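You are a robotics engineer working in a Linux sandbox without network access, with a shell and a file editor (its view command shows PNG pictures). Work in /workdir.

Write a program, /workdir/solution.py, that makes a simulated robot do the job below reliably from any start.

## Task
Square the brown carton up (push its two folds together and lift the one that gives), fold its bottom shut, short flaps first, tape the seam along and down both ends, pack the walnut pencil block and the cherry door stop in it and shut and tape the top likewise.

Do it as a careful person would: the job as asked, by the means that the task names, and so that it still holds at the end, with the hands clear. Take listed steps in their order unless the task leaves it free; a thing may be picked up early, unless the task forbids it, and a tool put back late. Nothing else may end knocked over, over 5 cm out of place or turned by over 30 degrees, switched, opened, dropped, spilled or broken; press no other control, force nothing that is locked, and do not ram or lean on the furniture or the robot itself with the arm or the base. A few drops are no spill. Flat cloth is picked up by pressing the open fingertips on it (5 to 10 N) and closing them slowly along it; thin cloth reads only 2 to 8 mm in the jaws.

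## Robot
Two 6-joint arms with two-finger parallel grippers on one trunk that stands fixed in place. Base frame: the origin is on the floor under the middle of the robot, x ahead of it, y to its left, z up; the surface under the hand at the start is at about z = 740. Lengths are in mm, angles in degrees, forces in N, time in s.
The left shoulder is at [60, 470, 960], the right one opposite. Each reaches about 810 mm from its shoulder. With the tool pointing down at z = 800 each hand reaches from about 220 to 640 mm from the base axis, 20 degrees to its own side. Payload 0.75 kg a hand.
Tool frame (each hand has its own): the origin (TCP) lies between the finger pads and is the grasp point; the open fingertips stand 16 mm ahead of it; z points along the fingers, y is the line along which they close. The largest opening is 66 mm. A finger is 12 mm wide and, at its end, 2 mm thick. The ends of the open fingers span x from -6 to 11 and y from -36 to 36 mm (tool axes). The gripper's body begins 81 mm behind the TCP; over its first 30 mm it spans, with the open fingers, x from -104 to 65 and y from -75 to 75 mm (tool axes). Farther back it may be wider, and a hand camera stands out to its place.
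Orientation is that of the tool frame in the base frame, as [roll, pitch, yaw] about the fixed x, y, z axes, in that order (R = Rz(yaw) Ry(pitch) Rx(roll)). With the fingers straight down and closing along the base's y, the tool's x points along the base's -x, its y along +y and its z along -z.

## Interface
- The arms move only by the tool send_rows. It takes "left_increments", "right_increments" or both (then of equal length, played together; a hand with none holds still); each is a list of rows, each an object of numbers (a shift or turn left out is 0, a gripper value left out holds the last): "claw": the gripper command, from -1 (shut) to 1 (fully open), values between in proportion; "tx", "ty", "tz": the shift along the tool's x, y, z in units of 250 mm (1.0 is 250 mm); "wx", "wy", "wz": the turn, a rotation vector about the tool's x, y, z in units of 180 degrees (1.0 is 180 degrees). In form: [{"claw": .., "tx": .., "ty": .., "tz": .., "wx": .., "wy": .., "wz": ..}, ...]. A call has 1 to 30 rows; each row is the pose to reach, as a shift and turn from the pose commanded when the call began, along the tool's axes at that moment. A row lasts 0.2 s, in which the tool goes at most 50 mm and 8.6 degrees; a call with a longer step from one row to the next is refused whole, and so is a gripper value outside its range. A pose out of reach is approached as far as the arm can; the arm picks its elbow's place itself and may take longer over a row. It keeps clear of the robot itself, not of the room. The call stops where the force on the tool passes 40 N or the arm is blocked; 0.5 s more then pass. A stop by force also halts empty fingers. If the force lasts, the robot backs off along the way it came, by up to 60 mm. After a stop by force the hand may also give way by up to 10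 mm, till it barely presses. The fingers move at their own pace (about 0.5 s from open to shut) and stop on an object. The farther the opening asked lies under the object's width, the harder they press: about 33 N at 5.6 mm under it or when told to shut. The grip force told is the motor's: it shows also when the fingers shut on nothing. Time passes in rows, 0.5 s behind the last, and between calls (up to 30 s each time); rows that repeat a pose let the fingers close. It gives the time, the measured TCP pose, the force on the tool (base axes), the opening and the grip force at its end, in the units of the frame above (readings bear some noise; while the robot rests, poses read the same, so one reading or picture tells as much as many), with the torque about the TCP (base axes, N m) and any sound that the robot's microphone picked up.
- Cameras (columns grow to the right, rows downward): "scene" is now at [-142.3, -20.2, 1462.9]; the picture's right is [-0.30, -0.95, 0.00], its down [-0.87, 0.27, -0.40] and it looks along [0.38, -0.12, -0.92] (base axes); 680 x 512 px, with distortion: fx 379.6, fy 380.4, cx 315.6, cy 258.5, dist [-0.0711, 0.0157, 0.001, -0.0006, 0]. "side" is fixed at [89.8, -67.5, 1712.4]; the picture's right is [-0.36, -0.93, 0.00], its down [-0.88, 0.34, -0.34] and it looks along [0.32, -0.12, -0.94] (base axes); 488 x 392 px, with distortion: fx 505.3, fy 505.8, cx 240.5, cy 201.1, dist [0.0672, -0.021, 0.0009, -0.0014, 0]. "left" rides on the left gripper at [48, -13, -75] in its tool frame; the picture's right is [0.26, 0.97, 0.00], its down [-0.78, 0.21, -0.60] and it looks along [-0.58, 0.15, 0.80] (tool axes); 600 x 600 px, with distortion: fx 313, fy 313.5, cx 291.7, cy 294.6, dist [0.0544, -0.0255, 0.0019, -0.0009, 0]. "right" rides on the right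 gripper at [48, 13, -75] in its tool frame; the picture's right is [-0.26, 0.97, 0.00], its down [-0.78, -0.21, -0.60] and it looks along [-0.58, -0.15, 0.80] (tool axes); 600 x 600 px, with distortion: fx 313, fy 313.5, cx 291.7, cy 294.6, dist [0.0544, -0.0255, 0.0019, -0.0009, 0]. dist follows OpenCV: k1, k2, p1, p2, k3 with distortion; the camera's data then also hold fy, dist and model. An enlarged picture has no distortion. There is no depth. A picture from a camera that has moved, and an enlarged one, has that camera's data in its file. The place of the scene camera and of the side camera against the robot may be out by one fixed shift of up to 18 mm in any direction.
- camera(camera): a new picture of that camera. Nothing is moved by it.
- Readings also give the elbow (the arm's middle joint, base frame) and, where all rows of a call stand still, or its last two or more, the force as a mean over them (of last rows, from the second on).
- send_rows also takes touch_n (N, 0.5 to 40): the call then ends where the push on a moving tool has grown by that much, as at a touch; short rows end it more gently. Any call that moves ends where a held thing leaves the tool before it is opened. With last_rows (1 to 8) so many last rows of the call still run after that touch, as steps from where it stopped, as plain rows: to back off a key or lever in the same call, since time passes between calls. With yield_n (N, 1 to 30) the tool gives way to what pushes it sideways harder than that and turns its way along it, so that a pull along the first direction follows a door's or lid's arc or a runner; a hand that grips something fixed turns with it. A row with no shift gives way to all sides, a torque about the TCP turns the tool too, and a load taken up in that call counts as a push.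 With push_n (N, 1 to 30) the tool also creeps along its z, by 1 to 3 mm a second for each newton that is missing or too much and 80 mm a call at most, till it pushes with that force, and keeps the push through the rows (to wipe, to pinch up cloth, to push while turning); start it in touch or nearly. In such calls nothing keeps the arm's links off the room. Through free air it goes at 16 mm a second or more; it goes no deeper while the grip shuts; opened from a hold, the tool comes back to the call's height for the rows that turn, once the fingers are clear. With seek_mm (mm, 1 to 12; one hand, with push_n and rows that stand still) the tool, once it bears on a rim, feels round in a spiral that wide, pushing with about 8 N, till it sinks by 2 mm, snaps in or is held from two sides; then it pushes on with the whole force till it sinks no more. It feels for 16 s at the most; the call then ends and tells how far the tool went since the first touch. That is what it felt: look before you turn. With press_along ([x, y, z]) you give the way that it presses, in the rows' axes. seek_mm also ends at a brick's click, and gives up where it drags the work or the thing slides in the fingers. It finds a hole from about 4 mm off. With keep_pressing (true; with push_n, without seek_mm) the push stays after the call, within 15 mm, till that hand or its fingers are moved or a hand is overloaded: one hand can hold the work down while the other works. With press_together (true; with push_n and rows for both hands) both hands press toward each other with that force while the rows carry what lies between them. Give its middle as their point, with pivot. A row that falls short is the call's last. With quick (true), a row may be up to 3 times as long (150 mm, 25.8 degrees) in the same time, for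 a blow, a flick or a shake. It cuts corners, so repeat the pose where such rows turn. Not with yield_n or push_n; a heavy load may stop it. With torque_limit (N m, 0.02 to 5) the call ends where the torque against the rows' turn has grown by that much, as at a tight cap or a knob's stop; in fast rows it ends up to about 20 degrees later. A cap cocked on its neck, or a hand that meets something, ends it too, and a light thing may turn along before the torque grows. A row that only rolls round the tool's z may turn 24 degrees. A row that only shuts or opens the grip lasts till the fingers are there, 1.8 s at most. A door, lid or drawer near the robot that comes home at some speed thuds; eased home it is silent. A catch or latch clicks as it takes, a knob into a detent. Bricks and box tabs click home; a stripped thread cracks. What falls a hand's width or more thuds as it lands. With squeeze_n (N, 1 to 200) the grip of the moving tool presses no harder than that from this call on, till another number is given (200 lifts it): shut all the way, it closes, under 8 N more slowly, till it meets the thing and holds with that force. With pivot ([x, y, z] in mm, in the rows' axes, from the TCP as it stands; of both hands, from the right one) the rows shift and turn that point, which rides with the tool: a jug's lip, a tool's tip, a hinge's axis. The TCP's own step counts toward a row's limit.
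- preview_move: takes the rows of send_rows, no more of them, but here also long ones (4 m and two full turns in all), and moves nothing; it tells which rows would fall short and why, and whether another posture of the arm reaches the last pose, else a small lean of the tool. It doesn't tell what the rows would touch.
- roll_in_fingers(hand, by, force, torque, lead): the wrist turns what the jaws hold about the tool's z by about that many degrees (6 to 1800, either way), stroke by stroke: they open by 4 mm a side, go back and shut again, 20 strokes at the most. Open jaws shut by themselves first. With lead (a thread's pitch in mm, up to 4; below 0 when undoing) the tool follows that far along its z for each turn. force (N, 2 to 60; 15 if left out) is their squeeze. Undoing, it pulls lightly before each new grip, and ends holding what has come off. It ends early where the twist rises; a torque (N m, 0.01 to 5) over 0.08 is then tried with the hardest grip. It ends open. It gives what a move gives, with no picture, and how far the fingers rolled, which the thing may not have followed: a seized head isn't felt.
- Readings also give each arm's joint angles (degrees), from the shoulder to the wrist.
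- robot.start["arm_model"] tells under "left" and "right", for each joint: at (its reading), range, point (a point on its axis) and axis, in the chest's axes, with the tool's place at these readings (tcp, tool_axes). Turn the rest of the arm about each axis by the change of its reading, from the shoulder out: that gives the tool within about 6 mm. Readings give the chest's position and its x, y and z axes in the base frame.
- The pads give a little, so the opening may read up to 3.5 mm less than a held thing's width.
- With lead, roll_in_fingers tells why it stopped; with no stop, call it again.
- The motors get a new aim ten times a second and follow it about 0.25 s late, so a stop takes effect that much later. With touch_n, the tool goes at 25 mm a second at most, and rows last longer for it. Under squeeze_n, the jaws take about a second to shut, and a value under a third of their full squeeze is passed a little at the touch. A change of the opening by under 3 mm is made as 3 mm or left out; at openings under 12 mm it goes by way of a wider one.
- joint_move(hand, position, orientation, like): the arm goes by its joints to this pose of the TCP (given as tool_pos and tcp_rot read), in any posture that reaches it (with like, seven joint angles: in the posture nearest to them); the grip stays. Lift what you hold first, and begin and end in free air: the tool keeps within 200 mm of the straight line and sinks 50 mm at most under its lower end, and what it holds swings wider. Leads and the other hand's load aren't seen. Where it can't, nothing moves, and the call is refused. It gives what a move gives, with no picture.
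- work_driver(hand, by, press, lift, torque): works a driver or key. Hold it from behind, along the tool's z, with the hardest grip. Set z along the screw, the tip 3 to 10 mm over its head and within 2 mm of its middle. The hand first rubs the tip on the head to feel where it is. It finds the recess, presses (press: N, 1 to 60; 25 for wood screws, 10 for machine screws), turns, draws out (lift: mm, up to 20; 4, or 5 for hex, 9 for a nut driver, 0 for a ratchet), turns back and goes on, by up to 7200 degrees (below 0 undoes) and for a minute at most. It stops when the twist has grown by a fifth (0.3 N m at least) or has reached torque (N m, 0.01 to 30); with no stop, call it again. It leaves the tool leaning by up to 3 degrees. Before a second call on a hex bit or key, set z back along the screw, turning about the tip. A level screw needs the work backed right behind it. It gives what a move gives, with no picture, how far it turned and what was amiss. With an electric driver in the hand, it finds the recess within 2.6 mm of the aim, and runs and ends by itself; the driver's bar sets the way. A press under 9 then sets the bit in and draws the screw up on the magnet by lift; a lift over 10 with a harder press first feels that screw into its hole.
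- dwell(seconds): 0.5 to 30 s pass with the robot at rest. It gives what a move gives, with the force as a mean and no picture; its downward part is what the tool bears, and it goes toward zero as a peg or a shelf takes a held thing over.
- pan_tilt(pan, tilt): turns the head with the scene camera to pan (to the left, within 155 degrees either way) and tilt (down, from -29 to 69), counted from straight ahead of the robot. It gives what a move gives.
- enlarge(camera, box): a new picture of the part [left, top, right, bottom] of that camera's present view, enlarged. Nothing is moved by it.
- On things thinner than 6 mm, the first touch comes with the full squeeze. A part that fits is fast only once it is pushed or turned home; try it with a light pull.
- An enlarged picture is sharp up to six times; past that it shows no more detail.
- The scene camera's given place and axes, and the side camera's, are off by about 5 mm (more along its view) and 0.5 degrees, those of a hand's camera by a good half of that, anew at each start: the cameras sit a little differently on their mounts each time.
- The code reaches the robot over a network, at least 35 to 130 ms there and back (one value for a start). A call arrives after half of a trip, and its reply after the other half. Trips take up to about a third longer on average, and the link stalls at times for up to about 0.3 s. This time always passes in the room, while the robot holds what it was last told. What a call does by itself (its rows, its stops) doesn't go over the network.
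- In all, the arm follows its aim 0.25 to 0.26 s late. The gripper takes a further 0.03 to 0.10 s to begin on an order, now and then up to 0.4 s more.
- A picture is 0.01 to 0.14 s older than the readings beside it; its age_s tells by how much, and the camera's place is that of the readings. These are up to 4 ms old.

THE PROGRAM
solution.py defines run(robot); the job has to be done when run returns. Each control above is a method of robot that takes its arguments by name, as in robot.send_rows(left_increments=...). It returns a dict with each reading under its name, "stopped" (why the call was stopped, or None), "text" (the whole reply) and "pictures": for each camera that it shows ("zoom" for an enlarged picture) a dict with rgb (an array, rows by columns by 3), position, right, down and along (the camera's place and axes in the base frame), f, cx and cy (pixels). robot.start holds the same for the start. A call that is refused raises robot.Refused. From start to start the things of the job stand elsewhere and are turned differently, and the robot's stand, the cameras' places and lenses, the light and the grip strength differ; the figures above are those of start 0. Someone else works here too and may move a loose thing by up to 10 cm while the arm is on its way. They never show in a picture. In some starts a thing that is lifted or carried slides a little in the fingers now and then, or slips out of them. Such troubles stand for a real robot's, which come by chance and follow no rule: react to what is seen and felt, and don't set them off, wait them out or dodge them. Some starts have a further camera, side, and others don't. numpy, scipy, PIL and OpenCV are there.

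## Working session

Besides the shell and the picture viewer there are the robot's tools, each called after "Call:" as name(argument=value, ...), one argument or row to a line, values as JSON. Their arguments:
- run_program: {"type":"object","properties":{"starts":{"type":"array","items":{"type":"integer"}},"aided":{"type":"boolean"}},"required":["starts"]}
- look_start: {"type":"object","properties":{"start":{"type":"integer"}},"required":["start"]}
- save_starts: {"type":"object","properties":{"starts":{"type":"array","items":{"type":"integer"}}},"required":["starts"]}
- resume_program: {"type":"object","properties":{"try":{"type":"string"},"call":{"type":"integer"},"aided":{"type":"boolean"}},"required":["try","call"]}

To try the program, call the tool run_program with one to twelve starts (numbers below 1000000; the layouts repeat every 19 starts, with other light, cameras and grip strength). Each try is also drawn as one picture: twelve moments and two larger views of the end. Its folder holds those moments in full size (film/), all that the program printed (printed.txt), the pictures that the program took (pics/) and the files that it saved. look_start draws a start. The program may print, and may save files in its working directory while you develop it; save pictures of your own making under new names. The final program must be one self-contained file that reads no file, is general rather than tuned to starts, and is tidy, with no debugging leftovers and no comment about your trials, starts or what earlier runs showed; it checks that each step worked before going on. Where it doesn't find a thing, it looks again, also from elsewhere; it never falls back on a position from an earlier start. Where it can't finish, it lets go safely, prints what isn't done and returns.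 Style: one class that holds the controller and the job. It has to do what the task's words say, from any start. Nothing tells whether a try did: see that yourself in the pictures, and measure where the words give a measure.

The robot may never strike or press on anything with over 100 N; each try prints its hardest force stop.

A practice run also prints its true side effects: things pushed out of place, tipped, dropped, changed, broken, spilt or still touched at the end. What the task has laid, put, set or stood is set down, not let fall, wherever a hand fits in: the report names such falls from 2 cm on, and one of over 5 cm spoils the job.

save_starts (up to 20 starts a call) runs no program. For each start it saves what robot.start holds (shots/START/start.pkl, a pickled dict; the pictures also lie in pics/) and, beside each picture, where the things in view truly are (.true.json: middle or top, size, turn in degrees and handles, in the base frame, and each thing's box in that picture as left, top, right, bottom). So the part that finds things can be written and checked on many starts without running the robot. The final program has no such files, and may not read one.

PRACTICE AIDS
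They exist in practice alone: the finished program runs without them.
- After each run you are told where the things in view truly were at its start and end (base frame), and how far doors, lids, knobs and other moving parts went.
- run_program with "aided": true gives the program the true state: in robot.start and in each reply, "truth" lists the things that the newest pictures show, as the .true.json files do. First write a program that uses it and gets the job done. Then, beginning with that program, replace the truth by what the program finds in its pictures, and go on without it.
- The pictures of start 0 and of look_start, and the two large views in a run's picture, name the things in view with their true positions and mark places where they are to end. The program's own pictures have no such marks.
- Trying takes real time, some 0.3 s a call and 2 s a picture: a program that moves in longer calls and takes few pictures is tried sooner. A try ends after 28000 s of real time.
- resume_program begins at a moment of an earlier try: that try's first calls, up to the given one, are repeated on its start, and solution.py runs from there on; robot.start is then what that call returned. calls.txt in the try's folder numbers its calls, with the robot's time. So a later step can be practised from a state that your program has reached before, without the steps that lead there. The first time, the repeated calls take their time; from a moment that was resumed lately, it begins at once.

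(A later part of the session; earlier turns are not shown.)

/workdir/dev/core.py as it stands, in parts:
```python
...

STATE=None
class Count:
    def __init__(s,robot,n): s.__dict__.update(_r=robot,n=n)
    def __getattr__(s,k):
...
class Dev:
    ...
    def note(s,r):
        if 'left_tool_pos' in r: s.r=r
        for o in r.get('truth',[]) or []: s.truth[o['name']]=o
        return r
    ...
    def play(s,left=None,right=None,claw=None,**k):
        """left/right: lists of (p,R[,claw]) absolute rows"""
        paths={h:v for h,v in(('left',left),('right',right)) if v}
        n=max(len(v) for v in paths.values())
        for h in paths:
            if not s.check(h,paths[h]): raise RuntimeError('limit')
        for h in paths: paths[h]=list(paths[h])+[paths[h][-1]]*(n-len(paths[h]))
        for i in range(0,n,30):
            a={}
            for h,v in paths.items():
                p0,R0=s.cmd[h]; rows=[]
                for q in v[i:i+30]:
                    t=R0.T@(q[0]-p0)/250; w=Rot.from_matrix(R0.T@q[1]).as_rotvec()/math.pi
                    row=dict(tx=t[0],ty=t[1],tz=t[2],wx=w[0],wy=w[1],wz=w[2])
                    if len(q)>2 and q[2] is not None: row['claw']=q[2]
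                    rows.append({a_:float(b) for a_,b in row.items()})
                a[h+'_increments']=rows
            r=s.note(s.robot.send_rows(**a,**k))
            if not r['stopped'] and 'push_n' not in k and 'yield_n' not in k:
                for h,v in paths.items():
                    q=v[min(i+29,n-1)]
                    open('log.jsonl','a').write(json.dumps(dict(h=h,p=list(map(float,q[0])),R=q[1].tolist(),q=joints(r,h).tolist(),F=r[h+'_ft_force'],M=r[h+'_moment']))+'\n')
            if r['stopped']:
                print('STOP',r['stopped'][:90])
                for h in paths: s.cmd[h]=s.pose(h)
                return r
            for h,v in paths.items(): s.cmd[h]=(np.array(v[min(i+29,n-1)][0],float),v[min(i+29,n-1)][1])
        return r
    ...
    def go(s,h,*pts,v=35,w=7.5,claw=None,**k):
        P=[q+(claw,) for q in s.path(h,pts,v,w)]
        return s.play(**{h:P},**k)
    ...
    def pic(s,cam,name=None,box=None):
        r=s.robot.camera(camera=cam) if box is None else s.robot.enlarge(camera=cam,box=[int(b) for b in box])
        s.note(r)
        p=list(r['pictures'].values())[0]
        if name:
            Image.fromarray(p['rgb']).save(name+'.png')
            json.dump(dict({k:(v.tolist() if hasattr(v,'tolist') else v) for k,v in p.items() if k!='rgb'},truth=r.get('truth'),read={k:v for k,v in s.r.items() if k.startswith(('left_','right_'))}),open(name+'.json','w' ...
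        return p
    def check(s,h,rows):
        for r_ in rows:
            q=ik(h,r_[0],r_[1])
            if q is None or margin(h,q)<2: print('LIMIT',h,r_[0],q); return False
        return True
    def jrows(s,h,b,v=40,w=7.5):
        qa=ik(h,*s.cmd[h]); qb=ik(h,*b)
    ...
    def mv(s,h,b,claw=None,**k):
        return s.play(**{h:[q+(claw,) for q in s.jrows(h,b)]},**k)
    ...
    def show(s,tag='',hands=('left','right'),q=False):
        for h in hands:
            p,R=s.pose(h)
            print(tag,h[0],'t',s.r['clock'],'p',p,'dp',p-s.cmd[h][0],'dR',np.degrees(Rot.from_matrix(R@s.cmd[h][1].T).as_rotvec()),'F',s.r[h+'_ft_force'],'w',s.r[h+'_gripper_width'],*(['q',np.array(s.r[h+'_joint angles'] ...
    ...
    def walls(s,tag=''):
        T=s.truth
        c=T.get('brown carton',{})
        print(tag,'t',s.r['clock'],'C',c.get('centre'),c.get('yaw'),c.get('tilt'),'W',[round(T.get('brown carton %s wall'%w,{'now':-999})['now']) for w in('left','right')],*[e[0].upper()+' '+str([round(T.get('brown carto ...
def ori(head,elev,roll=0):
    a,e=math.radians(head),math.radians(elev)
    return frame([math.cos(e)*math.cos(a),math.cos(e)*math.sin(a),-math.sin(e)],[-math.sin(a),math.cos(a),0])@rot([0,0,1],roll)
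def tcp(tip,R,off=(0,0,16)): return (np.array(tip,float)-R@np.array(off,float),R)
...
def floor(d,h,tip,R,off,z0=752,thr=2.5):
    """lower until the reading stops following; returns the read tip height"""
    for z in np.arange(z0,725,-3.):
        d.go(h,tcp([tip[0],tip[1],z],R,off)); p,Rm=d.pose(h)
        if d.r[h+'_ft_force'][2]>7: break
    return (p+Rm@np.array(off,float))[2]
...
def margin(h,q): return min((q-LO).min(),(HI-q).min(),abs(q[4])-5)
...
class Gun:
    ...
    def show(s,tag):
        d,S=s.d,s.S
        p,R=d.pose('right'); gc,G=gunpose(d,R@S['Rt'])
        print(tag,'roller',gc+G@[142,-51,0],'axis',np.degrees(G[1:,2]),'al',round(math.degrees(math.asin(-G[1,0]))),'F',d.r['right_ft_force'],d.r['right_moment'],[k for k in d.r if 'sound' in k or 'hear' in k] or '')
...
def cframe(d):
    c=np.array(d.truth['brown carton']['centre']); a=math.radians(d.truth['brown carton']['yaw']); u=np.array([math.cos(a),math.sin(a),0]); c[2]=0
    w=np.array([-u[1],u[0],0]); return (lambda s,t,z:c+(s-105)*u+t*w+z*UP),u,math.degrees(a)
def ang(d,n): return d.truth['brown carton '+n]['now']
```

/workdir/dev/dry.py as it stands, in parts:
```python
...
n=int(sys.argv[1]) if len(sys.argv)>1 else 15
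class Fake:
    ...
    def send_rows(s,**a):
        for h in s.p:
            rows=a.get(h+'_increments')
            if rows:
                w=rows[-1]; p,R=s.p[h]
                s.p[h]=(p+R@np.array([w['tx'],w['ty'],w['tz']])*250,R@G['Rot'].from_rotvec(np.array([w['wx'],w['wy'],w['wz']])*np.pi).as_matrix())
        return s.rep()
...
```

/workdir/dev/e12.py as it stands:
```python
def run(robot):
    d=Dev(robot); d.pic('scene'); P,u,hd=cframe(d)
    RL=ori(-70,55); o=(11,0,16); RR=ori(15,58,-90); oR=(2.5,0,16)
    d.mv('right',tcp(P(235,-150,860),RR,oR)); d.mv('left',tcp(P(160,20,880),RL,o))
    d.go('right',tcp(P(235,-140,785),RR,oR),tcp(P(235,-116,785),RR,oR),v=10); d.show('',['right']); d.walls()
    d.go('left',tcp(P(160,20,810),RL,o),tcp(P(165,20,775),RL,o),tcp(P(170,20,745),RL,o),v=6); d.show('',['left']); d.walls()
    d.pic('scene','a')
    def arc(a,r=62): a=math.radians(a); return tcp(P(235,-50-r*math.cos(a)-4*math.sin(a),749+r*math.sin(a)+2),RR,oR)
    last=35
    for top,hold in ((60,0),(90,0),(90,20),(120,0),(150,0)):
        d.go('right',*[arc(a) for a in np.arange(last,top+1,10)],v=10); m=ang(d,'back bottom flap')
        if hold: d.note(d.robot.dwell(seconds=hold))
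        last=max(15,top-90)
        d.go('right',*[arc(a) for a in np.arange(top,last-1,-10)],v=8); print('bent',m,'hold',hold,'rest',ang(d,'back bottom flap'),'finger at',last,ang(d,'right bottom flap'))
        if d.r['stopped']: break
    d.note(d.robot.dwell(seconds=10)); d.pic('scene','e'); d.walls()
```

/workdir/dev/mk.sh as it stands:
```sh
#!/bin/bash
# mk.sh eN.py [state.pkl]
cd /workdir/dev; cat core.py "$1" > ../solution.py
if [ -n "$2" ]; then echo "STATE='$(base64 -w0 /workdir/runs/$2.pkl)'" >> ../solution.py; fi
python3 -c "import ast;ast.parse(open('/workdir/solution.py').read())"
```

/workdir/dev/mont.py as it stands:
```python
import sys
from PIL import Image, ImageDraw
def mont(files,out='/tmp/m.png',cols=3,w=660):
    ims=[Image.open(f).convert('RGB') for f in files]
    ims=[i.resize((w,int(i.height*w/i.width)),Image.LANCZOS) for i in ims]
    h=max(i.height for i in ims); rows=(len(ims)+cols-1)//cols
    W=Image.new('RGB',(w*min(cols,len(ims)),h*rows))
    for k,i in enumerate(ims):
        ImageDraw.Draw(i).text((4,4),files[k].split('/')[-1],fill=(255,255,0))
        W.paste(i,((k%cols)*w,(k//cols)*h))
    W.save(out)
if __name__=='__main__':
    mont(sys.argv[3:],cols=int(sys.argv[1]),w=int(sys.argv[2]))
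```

```bash
cd /workdir/dev; python3 - <<'E'
s=open('core.py').read()
s=s.replace("""            if q is None or margin(h,q)<2: print('LIMIT',h,r_[0],q); return False
""","""            if q is None or margin(h,q)<2: print('LIMIT',h,r_[0],q); return False
            if plate(hand_pts(h,r_[0],r_[1],0))<8: print('PLATE',h,r_[0],plate(hand_pts(h,r_[0],r_[1],0))); return False
""")
s=s.replace("""            r=s.note(s.robot.send_rows(**a,**k))
""","""            if PREVIEW:
                t=s.robot.preview_move(**a)['text']
                if t and t!=s.v.get('oktext'): print('PREVIEW',t[:300])
                if t and 'oktext' not in s.v: s.v['oktext']=t
            r=s.note(s.robot.send_rows(**a,**k))
""")
s=s.replace("STATE=None\n","STATE=None\nPREVIEW=True\n")
s+='''def boxpts(x,y,z,n=(2,2,2)):
    return np.array([[a,b,c] for a in np.linspace(*x,n[0]) for b in np.linspace(*y,n[1]) for c in np.linspace(*z,n[2])])
def hand_local(h,w):
    sg=1 if h=='right' else -1; P=[]
    for f in np.linspace(0,1,5):
        for s_ in(1,-1):
            P+=[[x,s_*(w/2+y),16-65*f] for x in(-6-24*f,11+19*f*f) for y in(6*f,2+25*f)]
    P=[np.array(P),boxpts((-20,20),(-77,77),(-100,-76),(2,7,2)),boxpts((-120,-65),(-25,25),(-137,-93),(3,3,2)),boxpts((40,65),(13*sg-12,13*sg+12),(-98,-75)),boxpts((-60,30),(-25,25),(-200,-110),(3,2,4))]
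    return np.vstack(P)
def hand_pts(h,p,R,w): return hand_local(h,w)@R.T+p
def plate(P): return np.hypot(np.maximum(P[:,0]-185,0),np.maximum(P[:,2]-833,0)).min()
'''
open('core.py','w').write(s)
E
for o in "50,55,0" "55,52,0" "60,50,0" "35,62,0"; do sed -i "s/RR=ori([-0-9,]*); oR=(2.5/RR=ori($o); oR=(-3/; s/RR=ori([-0-9,]*); oR/RR=ori($o); oR/; s/P(235,-140,785)/P(235,-128,790)/; s/P(235,-116,785)/P(235,-114,790)/" e12.py; ./mk.sh e12.py 025_start15/e; r=$(python3 dry.py | grep -E "LIMIT|PLATE|dry ok|unreach"); echo $o $r; [ "$r" = "dry ok" ] && break; done
```

```text
50,55,0 LIMIT right [ 262.3 -176.4 862.6] [ 58. -0.9 142.3 -49.9 6. 56.3]
55,52,0 if qb is None or margin(h,qb)<2: raise RuntimeError('unreachable %s %s %s'%(h,b[0],qb)) RuntimeError: unreachable right [ 260. -177.7 870.8] [ 56. -3.1 144.5 -43.6 0.8 44.3]
60,50,0 if qb is None or margin(h,qb)<2: raise RuntimeError('unreachable %s %s %s'%(h,b[0],qb)) RuntimeError: unreachable right [ 260.7 -178.6 870.3] [ 52.9 -2.9 145.7 119.7 5.3 -125.3]
35,62,0 PLATE right [ 280.7 -172.3 802.7] 7.697511003457313
```

```bash
cd /workdir/dev; cat > e12.py <<'E'
def run(robot):
    d=Dev(robot); d.note(d.robot.pan_tilt(pan=-15,tilt=55)); d.pic('scene'); P,u,hd=cframe(d)
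    RL=ori(-80,48); o=(11,0,16); RR=ori(5,50,-90); oR=(2.5,0,16); S=290
    d.mv('left',tcp(P(60,20,830),RL,o),claw=-1); d.go('left',tcp(P(60,20,760),RL,o),tcp(P(60,20,738),RL,o),v=10); d.show('',['left'])
    d.mv('right',tcp(P(S,-140,830),RR,oR),claw=-1)
    d.go('right',tcp(P(S,-138,760),RR,oR),v=20); z=floor(d,'right',P(S,-138,0),RR,oR)
    d.go('right',tcp(P(S,-138,z+4),RR,oR),tcp(P(S,-112,z+3),RR,oR),v=5); d.show('',['right']); d.walls()
    def arc(a,r=62): a=math.radians(a); return tcp(P(S,-50-r*math.cos(a)-4*math.sin(a),749+r*math.sin(a)+2),RR,oR)
    last=5
    for top,hold in ((60,0),(90,0),(90,20),(120,0),(150,0)):
        d.go('right',*[arc(a) for a in np.arange(last,top+1,10)],v=10); m=ang(d,'back bottom flap')
        if hold: d.note(d.robot.dwell(seconds=hold))
        last=max(15,top-100)
        d.go('right',*[arc(a) for a in np.arange(top,last-1,-10)],v=8); print('bent',m,'hold',hold,'rest',ang(d,'back bottom flap'),'finger at',last,ang(d,'right bottom flap'))
        if d.r['stopped']: break
    d.note(d.robot.dwell(seconds=10)); d.pic('scene','e'); d.walls()
E
./mk.sh e12.py; python3 dry.py
```

```text
 l t 0.0 p [464.6 -82.5 757.3] dp [-0.  0.  0.] dR [ 0. -0.  0.] F [0, 0, 0.0] w 66.0
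PLATE right [ 295.  -313.4  824.8] 0.9913566213478981

    d.go('right',tcp(P(S,-138,760),RR,oR),v=20); z=floor(d,'right',P(S,-138,0),RR,oR)
    ~~~~^^^^^^^^^^^^^^^^^^^^^^^^^^^^^^^^^^^^^^^
  File "/workdir/solution.py", line 103, in go
    return s.play(**{h:P},**k)
           ~~~~~~^^^^^^^^^^^^^
  File "/workdir/solution.py", line 63, in play
    if not s.check(h,paths[h]): raise RuntimeError('limit')
                                ^^^^^^^^^^^^^^^^^^^^^^^^^^^
RuntimeError: limit
```

```bash
cd /workdir/dev; for o in "-25,50,-90" "-30,50,90" "35,50,-90" "40,50,90" "45,50,-90"; do sed -i "s/RR=ori([-0-9,]*); oR/RR=ori($o); oR/" e12.py; ./mk.sh e12.py; r=$(python3 dry.py | grep -E "LIMIT|PLATE|dry ok|Error"); echo $o $r; [ "$r" = "dry ok" ] && break; done
```

```text
-25,50,-90 PLATE right [ 297.2 -308.4 824.8] 6.068526382124954 if not s.check(h,paths[h]): raise RuntimeError('limit') RuntimeError: limit
-30,50,90 PLATE right [ 295.3 -312. 824.8] 6.970096400439547 if not s.check(h,paths[h]): raise RuntimeError('limit') RuntimeError: limit
35,50,-90 LIMIT right [ 296.1 -318.9 807.3] [ 30.6 5.2 162.3 173.9 27.5 92.1] if not s.check(h,paths[h]): raise RuntimeError('limit') RuntimeError: limit
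40,50,90 PLATE right [ 299.7 -323.5 807.3] 7.571251622381427 if not s.check(h,paths[h]): raise RuntimeError('limit') RuntimeError: limit
45,50,-90 PLATE right [ 298. -320.5 772.3] 0.0 if not s.check(h,paths[h]): raise RuntimeError('limit') RuntimeError: limit
```

```bash
cd /workdir; ls; ls dev runs; cat dev/core.py
```

```text
dev
pics
runs
shots
solution.py
start0
dev:
core.py
dry.py
e1.py
e10.py
e11.py
e12.py
e2.py
e3.py
e4.py
e5.py
e6.py
e7.py
e8.py
e9.py
fitk.py
m.sh
mk.sh
mont.py
rect.py
toolview.py

runs:
002_start4
003_start14
004_start14
005_start14
006_start15
007_start15
008_start15
009_start14
010_start14
011_start14
012_start15
013_start15
014_start15
015_start15
016_start15
017_start15
018_start15
019_start15
020_start15
021_start15
022_start15
023_start15
024_start15
025_start15
026_start15
import math, json, pickle
import numpy as np
import cv2
from PIL import Image
from scipy.spatial.transform import Rotation as Rot, Slerp

def unit(v):
    v=np.asarray(v,float); return v/np.linalg.norm(v)
def rpy2R(a): return Rot.from_euler('xyz',a,degrees=True).as_matrix()
def R2rpy(R): return Rot.from_matrix(R).as_euler('xyz',degrees=True)
def rot(axis,deg): return Rot.from_rotvec(unit(axis)*math.radians(deg)).as_matrix()
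def frame(z,y=None,x=None):
    z=unit(z)
    if y is not None:
        y=np.asarray(y,float); y=unit(y-z*(y@z)); x=np.cross(y,z)
    else:
        x=np.asarray(x,float); x=unit(x-z*(x@z)); y=np.cross(z,x)
    return np.column_stack([x,y,z])
DOWN=frame([0,0,-1],[0,1,0])
UP=np.array([0,0,1.])
np.set_printoptions(precision=1,suppress=True,linewidth=200)

STATE=None
PREVIEW=True
class Count:
    def __init__(s,robot,n): s.__dict__.update(_r=robot,n=n)
    def __getattr__(s,k):
        f=getattr(s._r,k)
        if k in('start','Refused'): return f
        def g(**a):
            s.__dict__['n']+=1
            return f(**a)
        return g
class Dev:
    def __init__(s,robot):
        s.robot=Count(robot,0); s.r=robot.start; s.truth={}
        s.cmd={}; s.v={}
        if STATE:
            import base64
            st=pickle.loads(base64.b64decode(STATE)); s.robot.__dict__['n']=st.pop('n'); s.__dict__.update(st)
            s.note(robot.start)
        else:
            s.note(robot.start)
            for h in('left','right'): s.cmd[h]=s.pose(h)
    def save(s,name):
        r={k:v for k,v in s.r.items() if k!='pictures'}
        pickle.dump(dict(n=s.robot.n,cmd=s.cmd,truth=s.truth,v=s.v,r=r),open(name+'.pkl','wb')); print('SAVED',name,s.robot.n)
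    def note(s,r):
        if 'left_tool_pos' in r: s.r=r
        for o in r.get('truth',[]) or []: s.truth[o['name']]=o
        return r
    def pose(s,h): return np.array(s.r[h+'_tool_pos'],float),rpy2R(s.r[h+'_tcp_rot'])
    def jm(s,h,p,R,**k):
        r=s.note(s.robot.joint_move(hand=h,position=[float(v) for v in p],orientation=[float(v) for v in R2rpy(R)],**k))
        s.cmd[h]=(np.array(p,float),R)
        if r['stopped']: print('JM stop',r['stopped']); s.cmd[h]=s.pose(h)
        return r
    def play(s,left=None,right=None,claw=None,**k):
        """left/right: lists of (p,R[,claw]) absolute rows"""
        paths={h:v for h,v in(('left',left),('right',right)) if v}
        n=max(len(v) for v in paths.values())
        for h in paths:
            if not s.check(h,paths[h]): raise RuntimeError('limit')
        for h in paths: paths[h]=list(paths[h])+[paths[h][-1]]*(n-len(paths[h]))
        for i in range(0,n,30):
            a={}
            for h,v in paths.items():
                p0,R0=s.cmd[h]; rows=[]
                for q in v[i:i+30]:
                    t=R0.T@(q[0]-p0)/250; w=Rot.from_matrix(R0.T@q[1]).as_rotvec()/math.pi
                    row=dict(tx=t[0],ty=t[1],tz=t[2],wx=w[0],wy=w[1],wz=w[2])
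                    if len(q)>2 and q[2] is not None: row['claw']=q[2]
                    rows.append({a_:float(b) for a_,b in row.items()})
                a[h+'_increments']=rows
            if PREVIEW:
                t=s.robot.preview_move(**a)['text']
                if t and t!=s.v.get('oktext'): print('PREVIEW',t[:300])
                if t and 'oktext' not in s.v: s.v['oktext']=t
            r=s.note(s.robot.send_rows(**a,**k))
            if not r['stopped'] and 'push_n' not in k and 'yield_n' not in k:
                for h,v in paths.items():
                    q=v[min(i+29,n-1)]
                    open('log.jsonl','a').write(json.dumps(dict(h=h,p=list(map(float,q[0])),R=q[1].tolist(),q=joints(r,h).tolist(),F=r[h+'_ft_force'],M=r[h+'_moment']))+'\n')
            if r['stopped']:
                print('STOP',r['stopped'][:90])
                for h in paths: s.cmd[h]=s.pose(h)
                return r
            for h,v in paths.items(): s.cmd[h]=(np.array(v[min(i+29,n-1)][0],float),v[min(i+29,n-1)][1])
        return r
    def line(s,a,b,v=35,w=7.5,n=None):
        d=np.linalg.norm(np.asarray(b[0])-a[0]); rv=Rot.from_matrix(a[1].T@b[1]).as_rotvec()
        n=n or max(1,math.ceil(d/v),math.ceil(math.degrees(np.linalg.norm(rv))/w))
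        return [(a[0]+(np.asarray(b[0])-a[0])*t,a[1]@Rot.from_rotvec(rv*t).as_matrix()) for t in np.arange(1,n+1)/n]
    def path(s,h,pts,v=35,w=7.5):
        out=[];a=s.cmd[h]
        for b in pts:
            if not isinstance(b,tuple): b=(b,a[1])
            b=(np.array(b[0],float),b[1])
            out+=s.line(a,b,v,w); a=b
        return out
    def go(s,h,*pts,v=35,w=7.5,claw=None,**k):
        P=[q+(claw,) for q in s.path(h,pts,v,w)]
        return s.play(**{h:P},**k)
    def go2(s,L,Rr,v=35,w=7.5,claw=None,**k):
        if not isinstance(L,tuple): L=(L,s.cmd['left'][1])
        if not isinstance(Rr,tuple): Rr=(Rr,s.cmd['right'][1])
        n=max(len(s.line(s.cmd['left'],L,v,w)),len(s.line(s.cmd['right'],Rr,v,w)))
        return s.play(left=[q+(claw,) for q in s.line(s.cmd['left'],L,n=n)],right=[q+(claw,) for q in s.line(s.cmd['right'],Rr,n=n)],**k)
    def grip(s,h,c,n=3,**k):
        return s.play(**{h:[s.cmd[h]+(c,)]*n},**k)
    def pic(s,cam,name=None,box=None):
        r=s.robot.camera(camera=cam) if box is None else s.robot.enlarge(camera=cam,box=[int(b) for b in box])
        s.note(r)
        p=list(r['pictures'].values())[0]
        if name:
            Image.fromarray(p['rgb']).save(name+'.png')
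            json.dump(dict({k:(v.tolist() if hasattr(v,'tolist') else v) for k,v in p.items() if k!='rgb'},truth=r.get('truth'),read={k:v for k,v in s.r.items() if k.startswith(('left_','right_'))}),open(name+'.json','w'))
        return p
    def check(s,h,rows):
        for r_ in rows:
            q=ik(h,r_[0],r_[1])
            if q is None or margin(h,q)<2: print('LIMIT',h,r_[0],q); return False
            if plate(hand_pts(h,r_[0],r_[1],0))<8: print('PLATE',h,r_[0],plate(hand_pts(h,r_[0],r_[1],0))); return False
        return True
    def jrows(s,h,b,v=40,w=7.5):
        qa=ik(h,*s.cmd[h]); qb=ik(h,*b)
        if qb is None or margin(h,qb)<2: raise RuntimeError('unreachable %s %s %s'%(h,b[0],qb))
        n=1
        while True:
            rows=[fk(h,qa+(qb-qa)*t)[:2] for t in np.arange(n+1)/n]
            if all(np.linalg.norm(y[0]-x[0])<v and np.degrees(Rot.from_matrix(x[1].T@y[1]).magnitude())<w for x,y in zip(rows,rows[1:])) and np.abs(qb-qa).max()/n<12: return rows[1:]
            n+=1
    def mv(s,h,b,claw=None,**k):
        return s.play(**{h:[q+(claw,) for q in s.jrows(h,b)]},**k)
    def mv2(s,L,Rr,claw=None,**k):
        return s.play(left=[q+(claw,) for q in s.jrows('left',L)],right=[q+(claw,) for q in s.jrows('right',Rr)],**k)
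    def tip(s,h,off=(2.5,0,16)):
        p,R=s.pose(h); return p+R@np.array(off,float)
    def show(s,tag='',hands=('left','right'),q=False):
        for h in hands:
            p,R=s.pose(h)
            print(tag,h[0],'t',s.r['clock'],'p',p,'dp',p-s.cmd[h][0],'dR',np.degrees(Rot.from_matrix(R@s.cmd[h][1].T).as_rotvec()),'F',s.r[h+'_ft_force'],'w',s.r[h+'_gripper_width'],*(['q',np.array(s.r[h+'_joint angles'])[[0,1,3,4,5,6]].round()] if q else []))
    def project(s,p,X):
        d=np.asarray(X,float)-p['position']; z=d@p['along']
        return np.array([p['cx']+p['f']*(d@p['right'])/z,p['cy']+p['f']*(d@p['down'])/z])
    def zoom(s,cam,X,half,name):
        p=s.pic(cam); u=s.project(p,X); H,W=p['rgb'].shape[:2]
        hh=half*H/W
        u[0]=np.clip(u[0],half,W-half);u[1]=np.clip(u[1],hh,H-hh)
        return s.pic(cam,name,[u[0]-half,u[1]-hh,u[0]+half,u[1]+hh])
    def walls(s,tag=''):
        T=s.truth
        c=T.get('brown carton',{})
        print(tag,'t',s.r['clock'],'C',c.get('centre'),c.get('yaw'),c.get('tilt'),'W',[round(T.get('brown carton %s wall'%w,{'now':-999})['now']) for w in('left','right')],*[e[0].upper()+' '+str([round(T.get('brown carton %s %s flap'%(w,e),{'now':-999})['now']) for w in('left','right','front','back')]) for e in('bottom','top')])
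def ori(head,elev,roll=0):
    a,e=math.radians(head),math.radians(elev)
    return frame([math.cos(e)*math.cos(a),math.cos(e)*math.sin(a),-math.sin(e)],[-math.sin(a),math.cos(a),0])@rot([0,0,1],roll)
def tcp(tip,R,off=(0,0,16)): return (np.array(tip,float)-R@np.array(off,float),R)
def camR(h):
    sg=1 if h=='right' else -1
    Rc=np.column_stack([[-0.26*sg,0.97,0],[-0.78,-0.21*sg,-0.6],[-0.58,-0.15*sg,0.8]]); U,_,V=np.linalg.svd(Rc)
    return U@V,np.array([48,13*sg,-75.])
def peek(d,h,target,R,dist,name,half=60,ray=(0.1,0,1)):
    Rc,pc=camR(h)
    p=np.array(target,float)-R@(pc+unit(ray)*dist)
    d.jm(h,p+[0,0,40],R); d.go(h,p); d.show(name,[h]); return d.zoom(h,target,half,name)
def claw(w): return float(np.clip(w/33-1,-1,1))
def floor(d,h,tip,R,off,z0=752,thr=2.5):
    """lower until the reading stops following; returns the read tip height"""
    for z in np.arange(z0,725,-3.):
        d.go(h,tcp([tip[0],tip[1],z],R,off)); p,Rm=d.pose(h)
        if d.r[h+'_ft_force'][2]>7: break
    return (p+Rm@np.array(off,float))[2]
def Ry(a): c,s=math.cos(a),math.sin(a); return np.array([[c,0,s],[0,1,0],[-s,0,c]])
def Rz(a): c,s=math.cos(a),math.sin(a); return np.array([[c,-s,0],[s,c,0],[0,0,1]])
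def Rx(a): c,s=math.cos(a),math.sin(a); return np.array([[1,0,0],[0,c,-s],[0,s,c]])
SH={'left':np.array([60,470,960.]),'right':np.array([60,-470,960.])}
MIR={'left':np.array([-1,1,1,-1,1,-1.]),'right':np.ones(6)}
TOOL=np.array([[0,0,1],[0,1,0],[-1,0,0.]])
def fk(h,q):
    a=np.radians(np.asarray(q,float)*MIR[h]); S=SH[h]
    R1=Rz(a[0]); R2=R1@Ry(a[1]); E=S+R2@[60,0,300]; R3=R2@Ry(a[2]-math.pi/2); W=E+R3@[300,0,0]
    R4=R3@Rx(a[3]); R5=R4@Ry(a[4]); R6=R5@Rx(a[5]); P=W+R6@[200,0,0]
    ax=np.array([UP,R1[:,1],R1[:,1],R3[:,0],R4[:,1],R5[:,0]])*MIR[h][:,None]; pt=np.array([S,S,E,W,W,W])
    J=np.vstack([np.cross(ax,P-pt).T,ax.T])
    return P,R6@TOOL,J,pt
def ik(h,p,R,near=None):
    W=np.asarray(p,float)-200*R[:,2]-SH[h]; a0=math.atan2(W[1],W[0]); r=math.hypot(W[0],W[1]); D=math.hypot(r,W[2]); L=math.hypot(60,300)
    if D>L+299.5 or D<60: return None
    up=math.atan2(r,W[2])-math.acos((L*L+D*D-300**2)/(2*L*D)); a1=up-math.atan2(60,300)
    a2=math.atan2(r-L*math.sin(up),W[2]-L*math.cos(up))-a1
    M=(Rz(a0)@Ry(a1+a2-math.pi/2)).T@R@TOOL.T
    b=math.acos(np.clip(M[0,0],-1,1)); out=[]
    for sg in(1,-1):
        out.append(np.degrees([a0,a1,a2,math.atan2(sg*M[1,0],-sg*M[2,0]),sg*b,math.atan2(sg*M[0,1],sg*M[0,2])])*MIR[h])
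    return out[0] if near is None else min(out,key=lambda q:np.abs(q-near)[3:].sum())
def joints(r,h): return np.array(r[h+'_joint angles'])[[0,1,3,4,5,6]]
KQ=np.array([95,400,200,40,90,25.])
def give(h,p,R,F,near):
    """pose to command so that the tool at (p,R) pushes with F"""
    q=ik(h,p,R,near); J=fk(h,q)[2]
    P,Rn,_,_=fk(h,q+np.degrees(J[:3].T@np.asarray(F,float)/1000/KQ))
    return P,Rn
LO=np.array([-175,-104,2,-175,-105,-175.]);HI=np.array([175,70,178,175,126,175.])
def margin(h,q): return min((q-LO).min(),(HI-q).min(),abs(q[4])-5)
def gunpose(d,prior):
    from scipy.optimize import least_squares
    g=d.truth['red tape gun']; c=np.array(g['centre']); v=c-np.array(g['handles'][0])
    def f(w):
        G=Rot.from_rotvec(w).as_matrix()@prior
        yw=(math.degrees(math.atan2(G[1,0],G[0,0]))-g['yaw']+180)%360-180
        return np.r_[G@[94,17,0]-v,2*(math.degrees(math.acos(np.clip(G[2,2],-1,1)))-g['tilt']),2*yw*math.hypot(G[0,0],G[1,0]),3*w]
    G=Rot.from_rotvec(least_squares(f,np.zeros(3)).x).as_matrix()@prior
    return c,G
class Gun:
    def __init__(s,d): s.d=d; s.S=d.v
    def fit(s):
        d,S=s.d,s.S
        p,R=d.pose('right'); gc,G=gunpose(d,R@S['Rt']); p,R=d.cmd['right']
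        S['Rt']=R.T@G; S['nose']=R.T@(gc+G@[142,-51,0]-p)
    def show(s,tag):
        d,S=s.d,s.S
        p,R=d.pose('right'); gc,G=gunpose(d,R@S['Rt'])
        print(tag,'roller',gc+G@[142,-51,0],'axis',np.degrees(G[1:,2]),'al',round(math.degrees(math.asin(-G[1,0]))),'F',d.r['right_ft_force'],d.r['right_moment'],[k for k in d.r if 'sound' in k or 'hear' in k] or '')
    def at(s,X,al):
        Gw=rot(UP,s.S.get('yaw',0))@rot([1,0,0],-al)@np.column_stack([[0,0,-1],[0,-1,0],[-1,0,0]]); R=Gw@s.S['Rt'].T
        return (np.array(X,float)-R@s.S['nose'],R)
def cframe(d):
    c=np.array(d.truth['brown carton']['centre']); a=math.radians(d.truth['brown carton']['yaw']); u=np.array([math.cos(a),math.sin(a),0]); c[2]=0
    w=np.array([-u[1],u[0],0]); return (lambda s,t,z:c+(s-105)*u+t*w+z*UP),u,math.degrees(a)
def ang(d,n): return d.truth['brown carton '+n]['now']
def boxpts(x,y,z,n=(2,2,2)):
    return np.array([[a,b,c] for a in np.linspace(*x,n[0]) for b in np.linspace(*y,n[1]) for c in np.linspace(*z,n[2])])
def hand_local(h,w):
    sg=1 if h=='right' else -1; P=[]
    for f in np.linspace(0,1,5):
        for s_ in(1,-1):
            P+=[[x,s_*(w/2+y),16-65*f] for x in(-6-24*f,11+19*f*f) for y in(6*f,2+25*f)]
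    P=[np.array(P),boxpts((-20,20),(-77,77),(-100,-76),(2,7,2)),boxpts((-120,-65),(-25,25),(-137,-93),(3,3,2)),boxpts((40,65),(13*sg-12,13*sg+12),(-98,-75)),boxpts((-60,30),(-25,25),(-200,-110),(3,2,4))]
    return np.vstack(P)
def hand_pts(h,p,R,w): return hand_local(h,w)@R.T+p
def plate(P): return np.hypot(np.maximum(P[:,0]-185,0),np.maximum(P[:,2]-833,0)).min()
```

```bash
cd /workdir/dev; cat mk.sh dry.py m.sh; echo ------; cat e11.py; echo -----; cat e12.py
```

```text
#!/bin/bash
# mk.sh eN.py [state.pkl]
cd /workdir/dev; cat core.py "$1" > ../solution.py
if [ -n "$2" ]; then echo "STATE='$(base64 -w0 /workdir/runs/$2.pkl)'" >> ../solution.py; fi
python3 -c "import ast;ast.parse(open('/workdir/solution.py').read())"
"""dry.py [start]: run solution.py against a perfect kinematic robot"""
import sys,os,pickle,json,runpy,base64,tempfile
import numpy as np
os.chdir(tempfile.mkdtemp())
M=runpy.run_path('/workdir/solution.py'); G=M['run'].__globals__
n=int(sys.argv[1]) if len(sys.argv)>1 else 15
class Fake:
    class Refused(Exception): pass
    def __init__(s):
        s.r=pickle.load(open(f'/workdir/shots/{n}/start.pkl','rb')); s.pics=s.r['pictures']
        s.r['truth']=json.load(open(f'/workdir/shots/{n}/pics/000_scene.true.json'))['things']
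        s.p={h:(np.array(s.r[h+'_tool_pos']),G['rpy2R'](s.r[h+'_tcp_rot'])) for h in('left','right')}
        if G.get('STATE'):
            st=pickle.loads(base64.b64decode(G['STATE'])); s.p=dict(st['cmd']); s.r.update(st.get('r',{})); s.r['truth']=list(st['truth'].values())
        s.start=s.rep()
    def rep(s,**k):
        r=dict(s.r,stopped=None,text='',**k)
        for h,(p,R) in s.p.items():
            r[h+'_tool_pos']=list(p); r[h+'_tcp_rot']=list(G['R2rpy'](R)); q=G['ik'](h,p,R); r[h+'_joint angles']=list(np.insert(q,2,0))
            r[h+'_ft_force']=[0,0,float(max(0,3*(741-(p+16*R[:,2])[2])))]
        return r
    def send_rows(s,**a):
        for h in s.p:
            rows=a.get(h+'_increments')
            if rows:
                w=rows[-1]; p,R=s.p[h]
                s.p[h]=(p+R@np.array([w['tx'],w['ty'],w['tz']])*250,R@G['Rot'].from_rotvec(np.array([w['wx'],w['wy'],w['wz']])*np.pi).as_matrix())
        return s.rep()
    def joint_move(s,hand,position,orientation,**k): s.p[hand]=(np.array(position),G['rpy2R'](orientation)); return s.rep()
    def camera(s,camera): return s.rep(pictures={camera:s.pics[camera]})
    def enlarge(s,camera,box): return s.rep(pictures={'zoom':s.pics[camera]})
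    def __getattr__(s,k): return lambda **a:s.rep()
import io,contextlib
o=io.StringIO()
try:
    with contextlib.redirect_stdout(o): M['run'](Fake())
    print('dry ok')
except Exception as e:
    import traceback; print(o.getvalue()[-400:]); print(''.join(traceback.format_exc().splitlines(True)[-9:]))
#!/bin/bash
# m.sh cols width names...  (latest run)
cd /workdir; R=$(ls -d runs/* | tail -1); c=$1; w=$2; shift 2; F=""
for n in "$@"; do [ -f $R/$n.png ] && F="$F $R/$n.png"; done
rm -f /tmp/m.png; echo $F; python3 dev/mont.py $c $w $F
------
def run(robot):
    d=Dev(robot)
    d.note(d.robot.pan_tilt(pan=-8,tilt=55))
    def cf():
        c=np.array(d.truth['brown carton']['centre']); a=math.radians(d.truth['brown carton']['yaw']); u=np.array([math.cos(a),math.sin(a),0]); c[2]=0
        w=np.array([-u[1],u[0],0]); return (lambda s,t,z:c+(s-105)*u+t*w+z*UP),u,math.degrees(a)
    W=lambda:d.truth['brown carton left wall']['now'] if d.r['text'] else 90
    P,u,hd=cf(); RL=ori(-70,62); RR=ori(70,62); oL=oR=(11,0,16)
    d.mv2(tcp(P(40,0,830),RL,oL),tcp(P(260,0,830),RR,oR),claw=-1)
    d.go2(tcp(P(40,0,760),RL,oL),tcp(P(260,0,762),RR,oR),v=20); d.go2(tcp(P(40,0,746),RL,oL),tcp(P(260,0,750),RR,oR),v=8); d.show('press')
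    d.go2(tcp([410,20-40,746],RL,oL),tcp([410,20-260,750],RR,oR),v=8); d.show('drag')
    d.go2(d.cmd['left'][0]+70*UP,d.cmd['right'][0]+70*UP); d.walls()
    P,u,hd=cf(); off={'left':(2.5,0,16),'right':(2.5,0,16)}
    RL=ori(hd+10,58,-90); RR=ori(hd+180-20,56); oL=oR=(2.5,0,16)
    d.mv2(tcp(P(-16,0,820),RL,oL),tcp(P(378,0,820),RR,oR)); d.show('',q=True)
    d.go2(tcp(P(-16,0,762),RL,oL),tcp(P(378,0,766),RR,oR),v=20)
    zl=floor(d,'left',P(-16,0,0),RL,oL); zr=floor(d,'right',P(378,0,0),RR,oR,z0=757); print('floor',zl,zr)
    tipz=lambda h:d.tip(h)[2]
    for dzl,dzr in ((1,1),(1,3),(3,0)):
        P,u,hd=cf()
        d.go2(tcp(P(-14,0,765),RL,oL),tcp(P(378,0,769),RR,oR),v=10)
        want={'left':zl+dzl+.5,'right':zr+dzr+.5}; z={h:v+3 for h,v in want.items()}
        for i in range(3):
            d.go2(tcp(P(-12,0,z['left']),RL,oL),tcp(P(376,0,z['right']),RR,oR),v=5)
            for h in z: z[h]-=0.8*(tipz(h)-want[h])
        print('heights',tipz('left')-zl,tipz('right')-zr)
        q={h:joints(d.r,h) for h in z}
        L0=tcp(P(-2,0,z['left']),RL,oL); R0=tcp(P(367,0,z['right']),RR,oR)
        d.go2(L0,R0,v=3)
        def step(F,lift):
            dirn=unit(360*u+lift*UP)
            d.go2(give('left',L0[0],RL,F*dirn,q['left']),give('right',R0[0]+lift*UP,RR,-F*dirn,q['right']),v=3)
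            print(F,lift,'z',round(tipz('left')-zl,1),round(tipz('right')-zr,1),'gap',round(np.linalg.norm(d.pose('left')[0]-d.pose('right')[0])),d.r['left_ft_force'],d.r['right_ft_force'],W())
        for F,lift in((12,0),(18,15),(24,22),(26,35)):
            step(F,lift)
            if d.r['stopped']: return
        if W()>6: break
        step(12,0); step(0,0); d.walls()
    else: return
    def Cp(th,r=150):
        a=math.radians(th); return R0[0]+(r*math.cos(a)-150)*u+(r*math.sin(a)-5)*UP
    for th,F in ((25,15),(38,9),(52,5),(66,2)):
        d.go2(give('left',*L0,F*u,q['left']),give('right',Cp(th)+[0,0,6],RR,-F*u,q['right']),v=8); d.walls(th)
        if W()<th-15: return
    d.v.update(L0=L0,R0=R0,u=u); d.save('s66')
    RL2=ori(hd+10,42,-90)
    d.go2(tcp(d.cmd['left'][0]+RL@oL,RL2,oL),(Cp(80,145)+[0,0,6],RR),v=8); d.walls(80)
    d.go('left',d.cmd['left'][0]+[0,0,12],d.cmd['left'][0]+[-10,150,110]); d.walls('free')
    for th in (90,100,110,120,135):
        d.go('right',Cp(th,142)+[0,0,4],v=8); d.walls(th)
    d.pic('scene','over'); d.save('over')
    d.go('right',*[Cp(t,142)+[0,-8,10] for t in (120,105,90,75,60)],v=8); d.walls('rel')
    d.go('right',d.cmd['right'][0]+[0,-50,60]); d.walls('rel')
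    d.pic('scene','e'); d.save('e')
-----
def run(robot):
    d=Dev(robot); d.note(d.robot.pan_tilt(pan=-15,tilt=55)); d.pic('scene'); P,u,hd=cframe(d)
    RL=ori(-80,48); o=(11,0,16); RR=ori(45,50,-90); oR=(2.5,0,16); S=290
    d.mv('left',tcp(P(60,20,830),RL,o),claw=-1); d.go('left',tcp(P(60,20,760),RL,o),tcp(P(60,20,738),RL,o),v=10); d.show('',['left'])
    d.mv('right',tcp(P(S,-140,830),RR,oR),claw=-1)
    d.go('right',tcp(P(S,-138,760),RR,oR),v=20); z=floor(d,'right',P(S,-138,0),RR,oR)
    d.go('right',tcp(P(S,-138,z+4),RR,oR),tcp(P(S,-112,z+3),RR,oR),v=5); d.show('',['right']); d.walls()
    def arc(a,r=62): a=math.radians(a); return tcp(P(S,-50-r*math.cos(a)-4*math.sin(a),749+r*math.sin(a)+2),RR,oR)
    last=5
    for top,hold in ((60,0),(90,0),(90,20),(120,0),(150,0)):
        d.go('right',*[arc(a) for a in np.arange(last,top+1,10)],v=10); m=ang(d,'back bottom flap')
        if hold: d.note(d.robot.dwell(seconds=hold))
        last=max(15,top-100)
        d.go('right',*[arc(a) for a in np.arange(top,last-1,-10)],v=8); print('bent',m,'hold',hold,'rest',ang(d,'back bottom flap'),'finger at',last,ang(d,'right bottom flap'))
        if d.r['stopped']: break
    d.note(d.robot.dwell(seconds=10)); d.pic('scene','e'); d.walls()
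```

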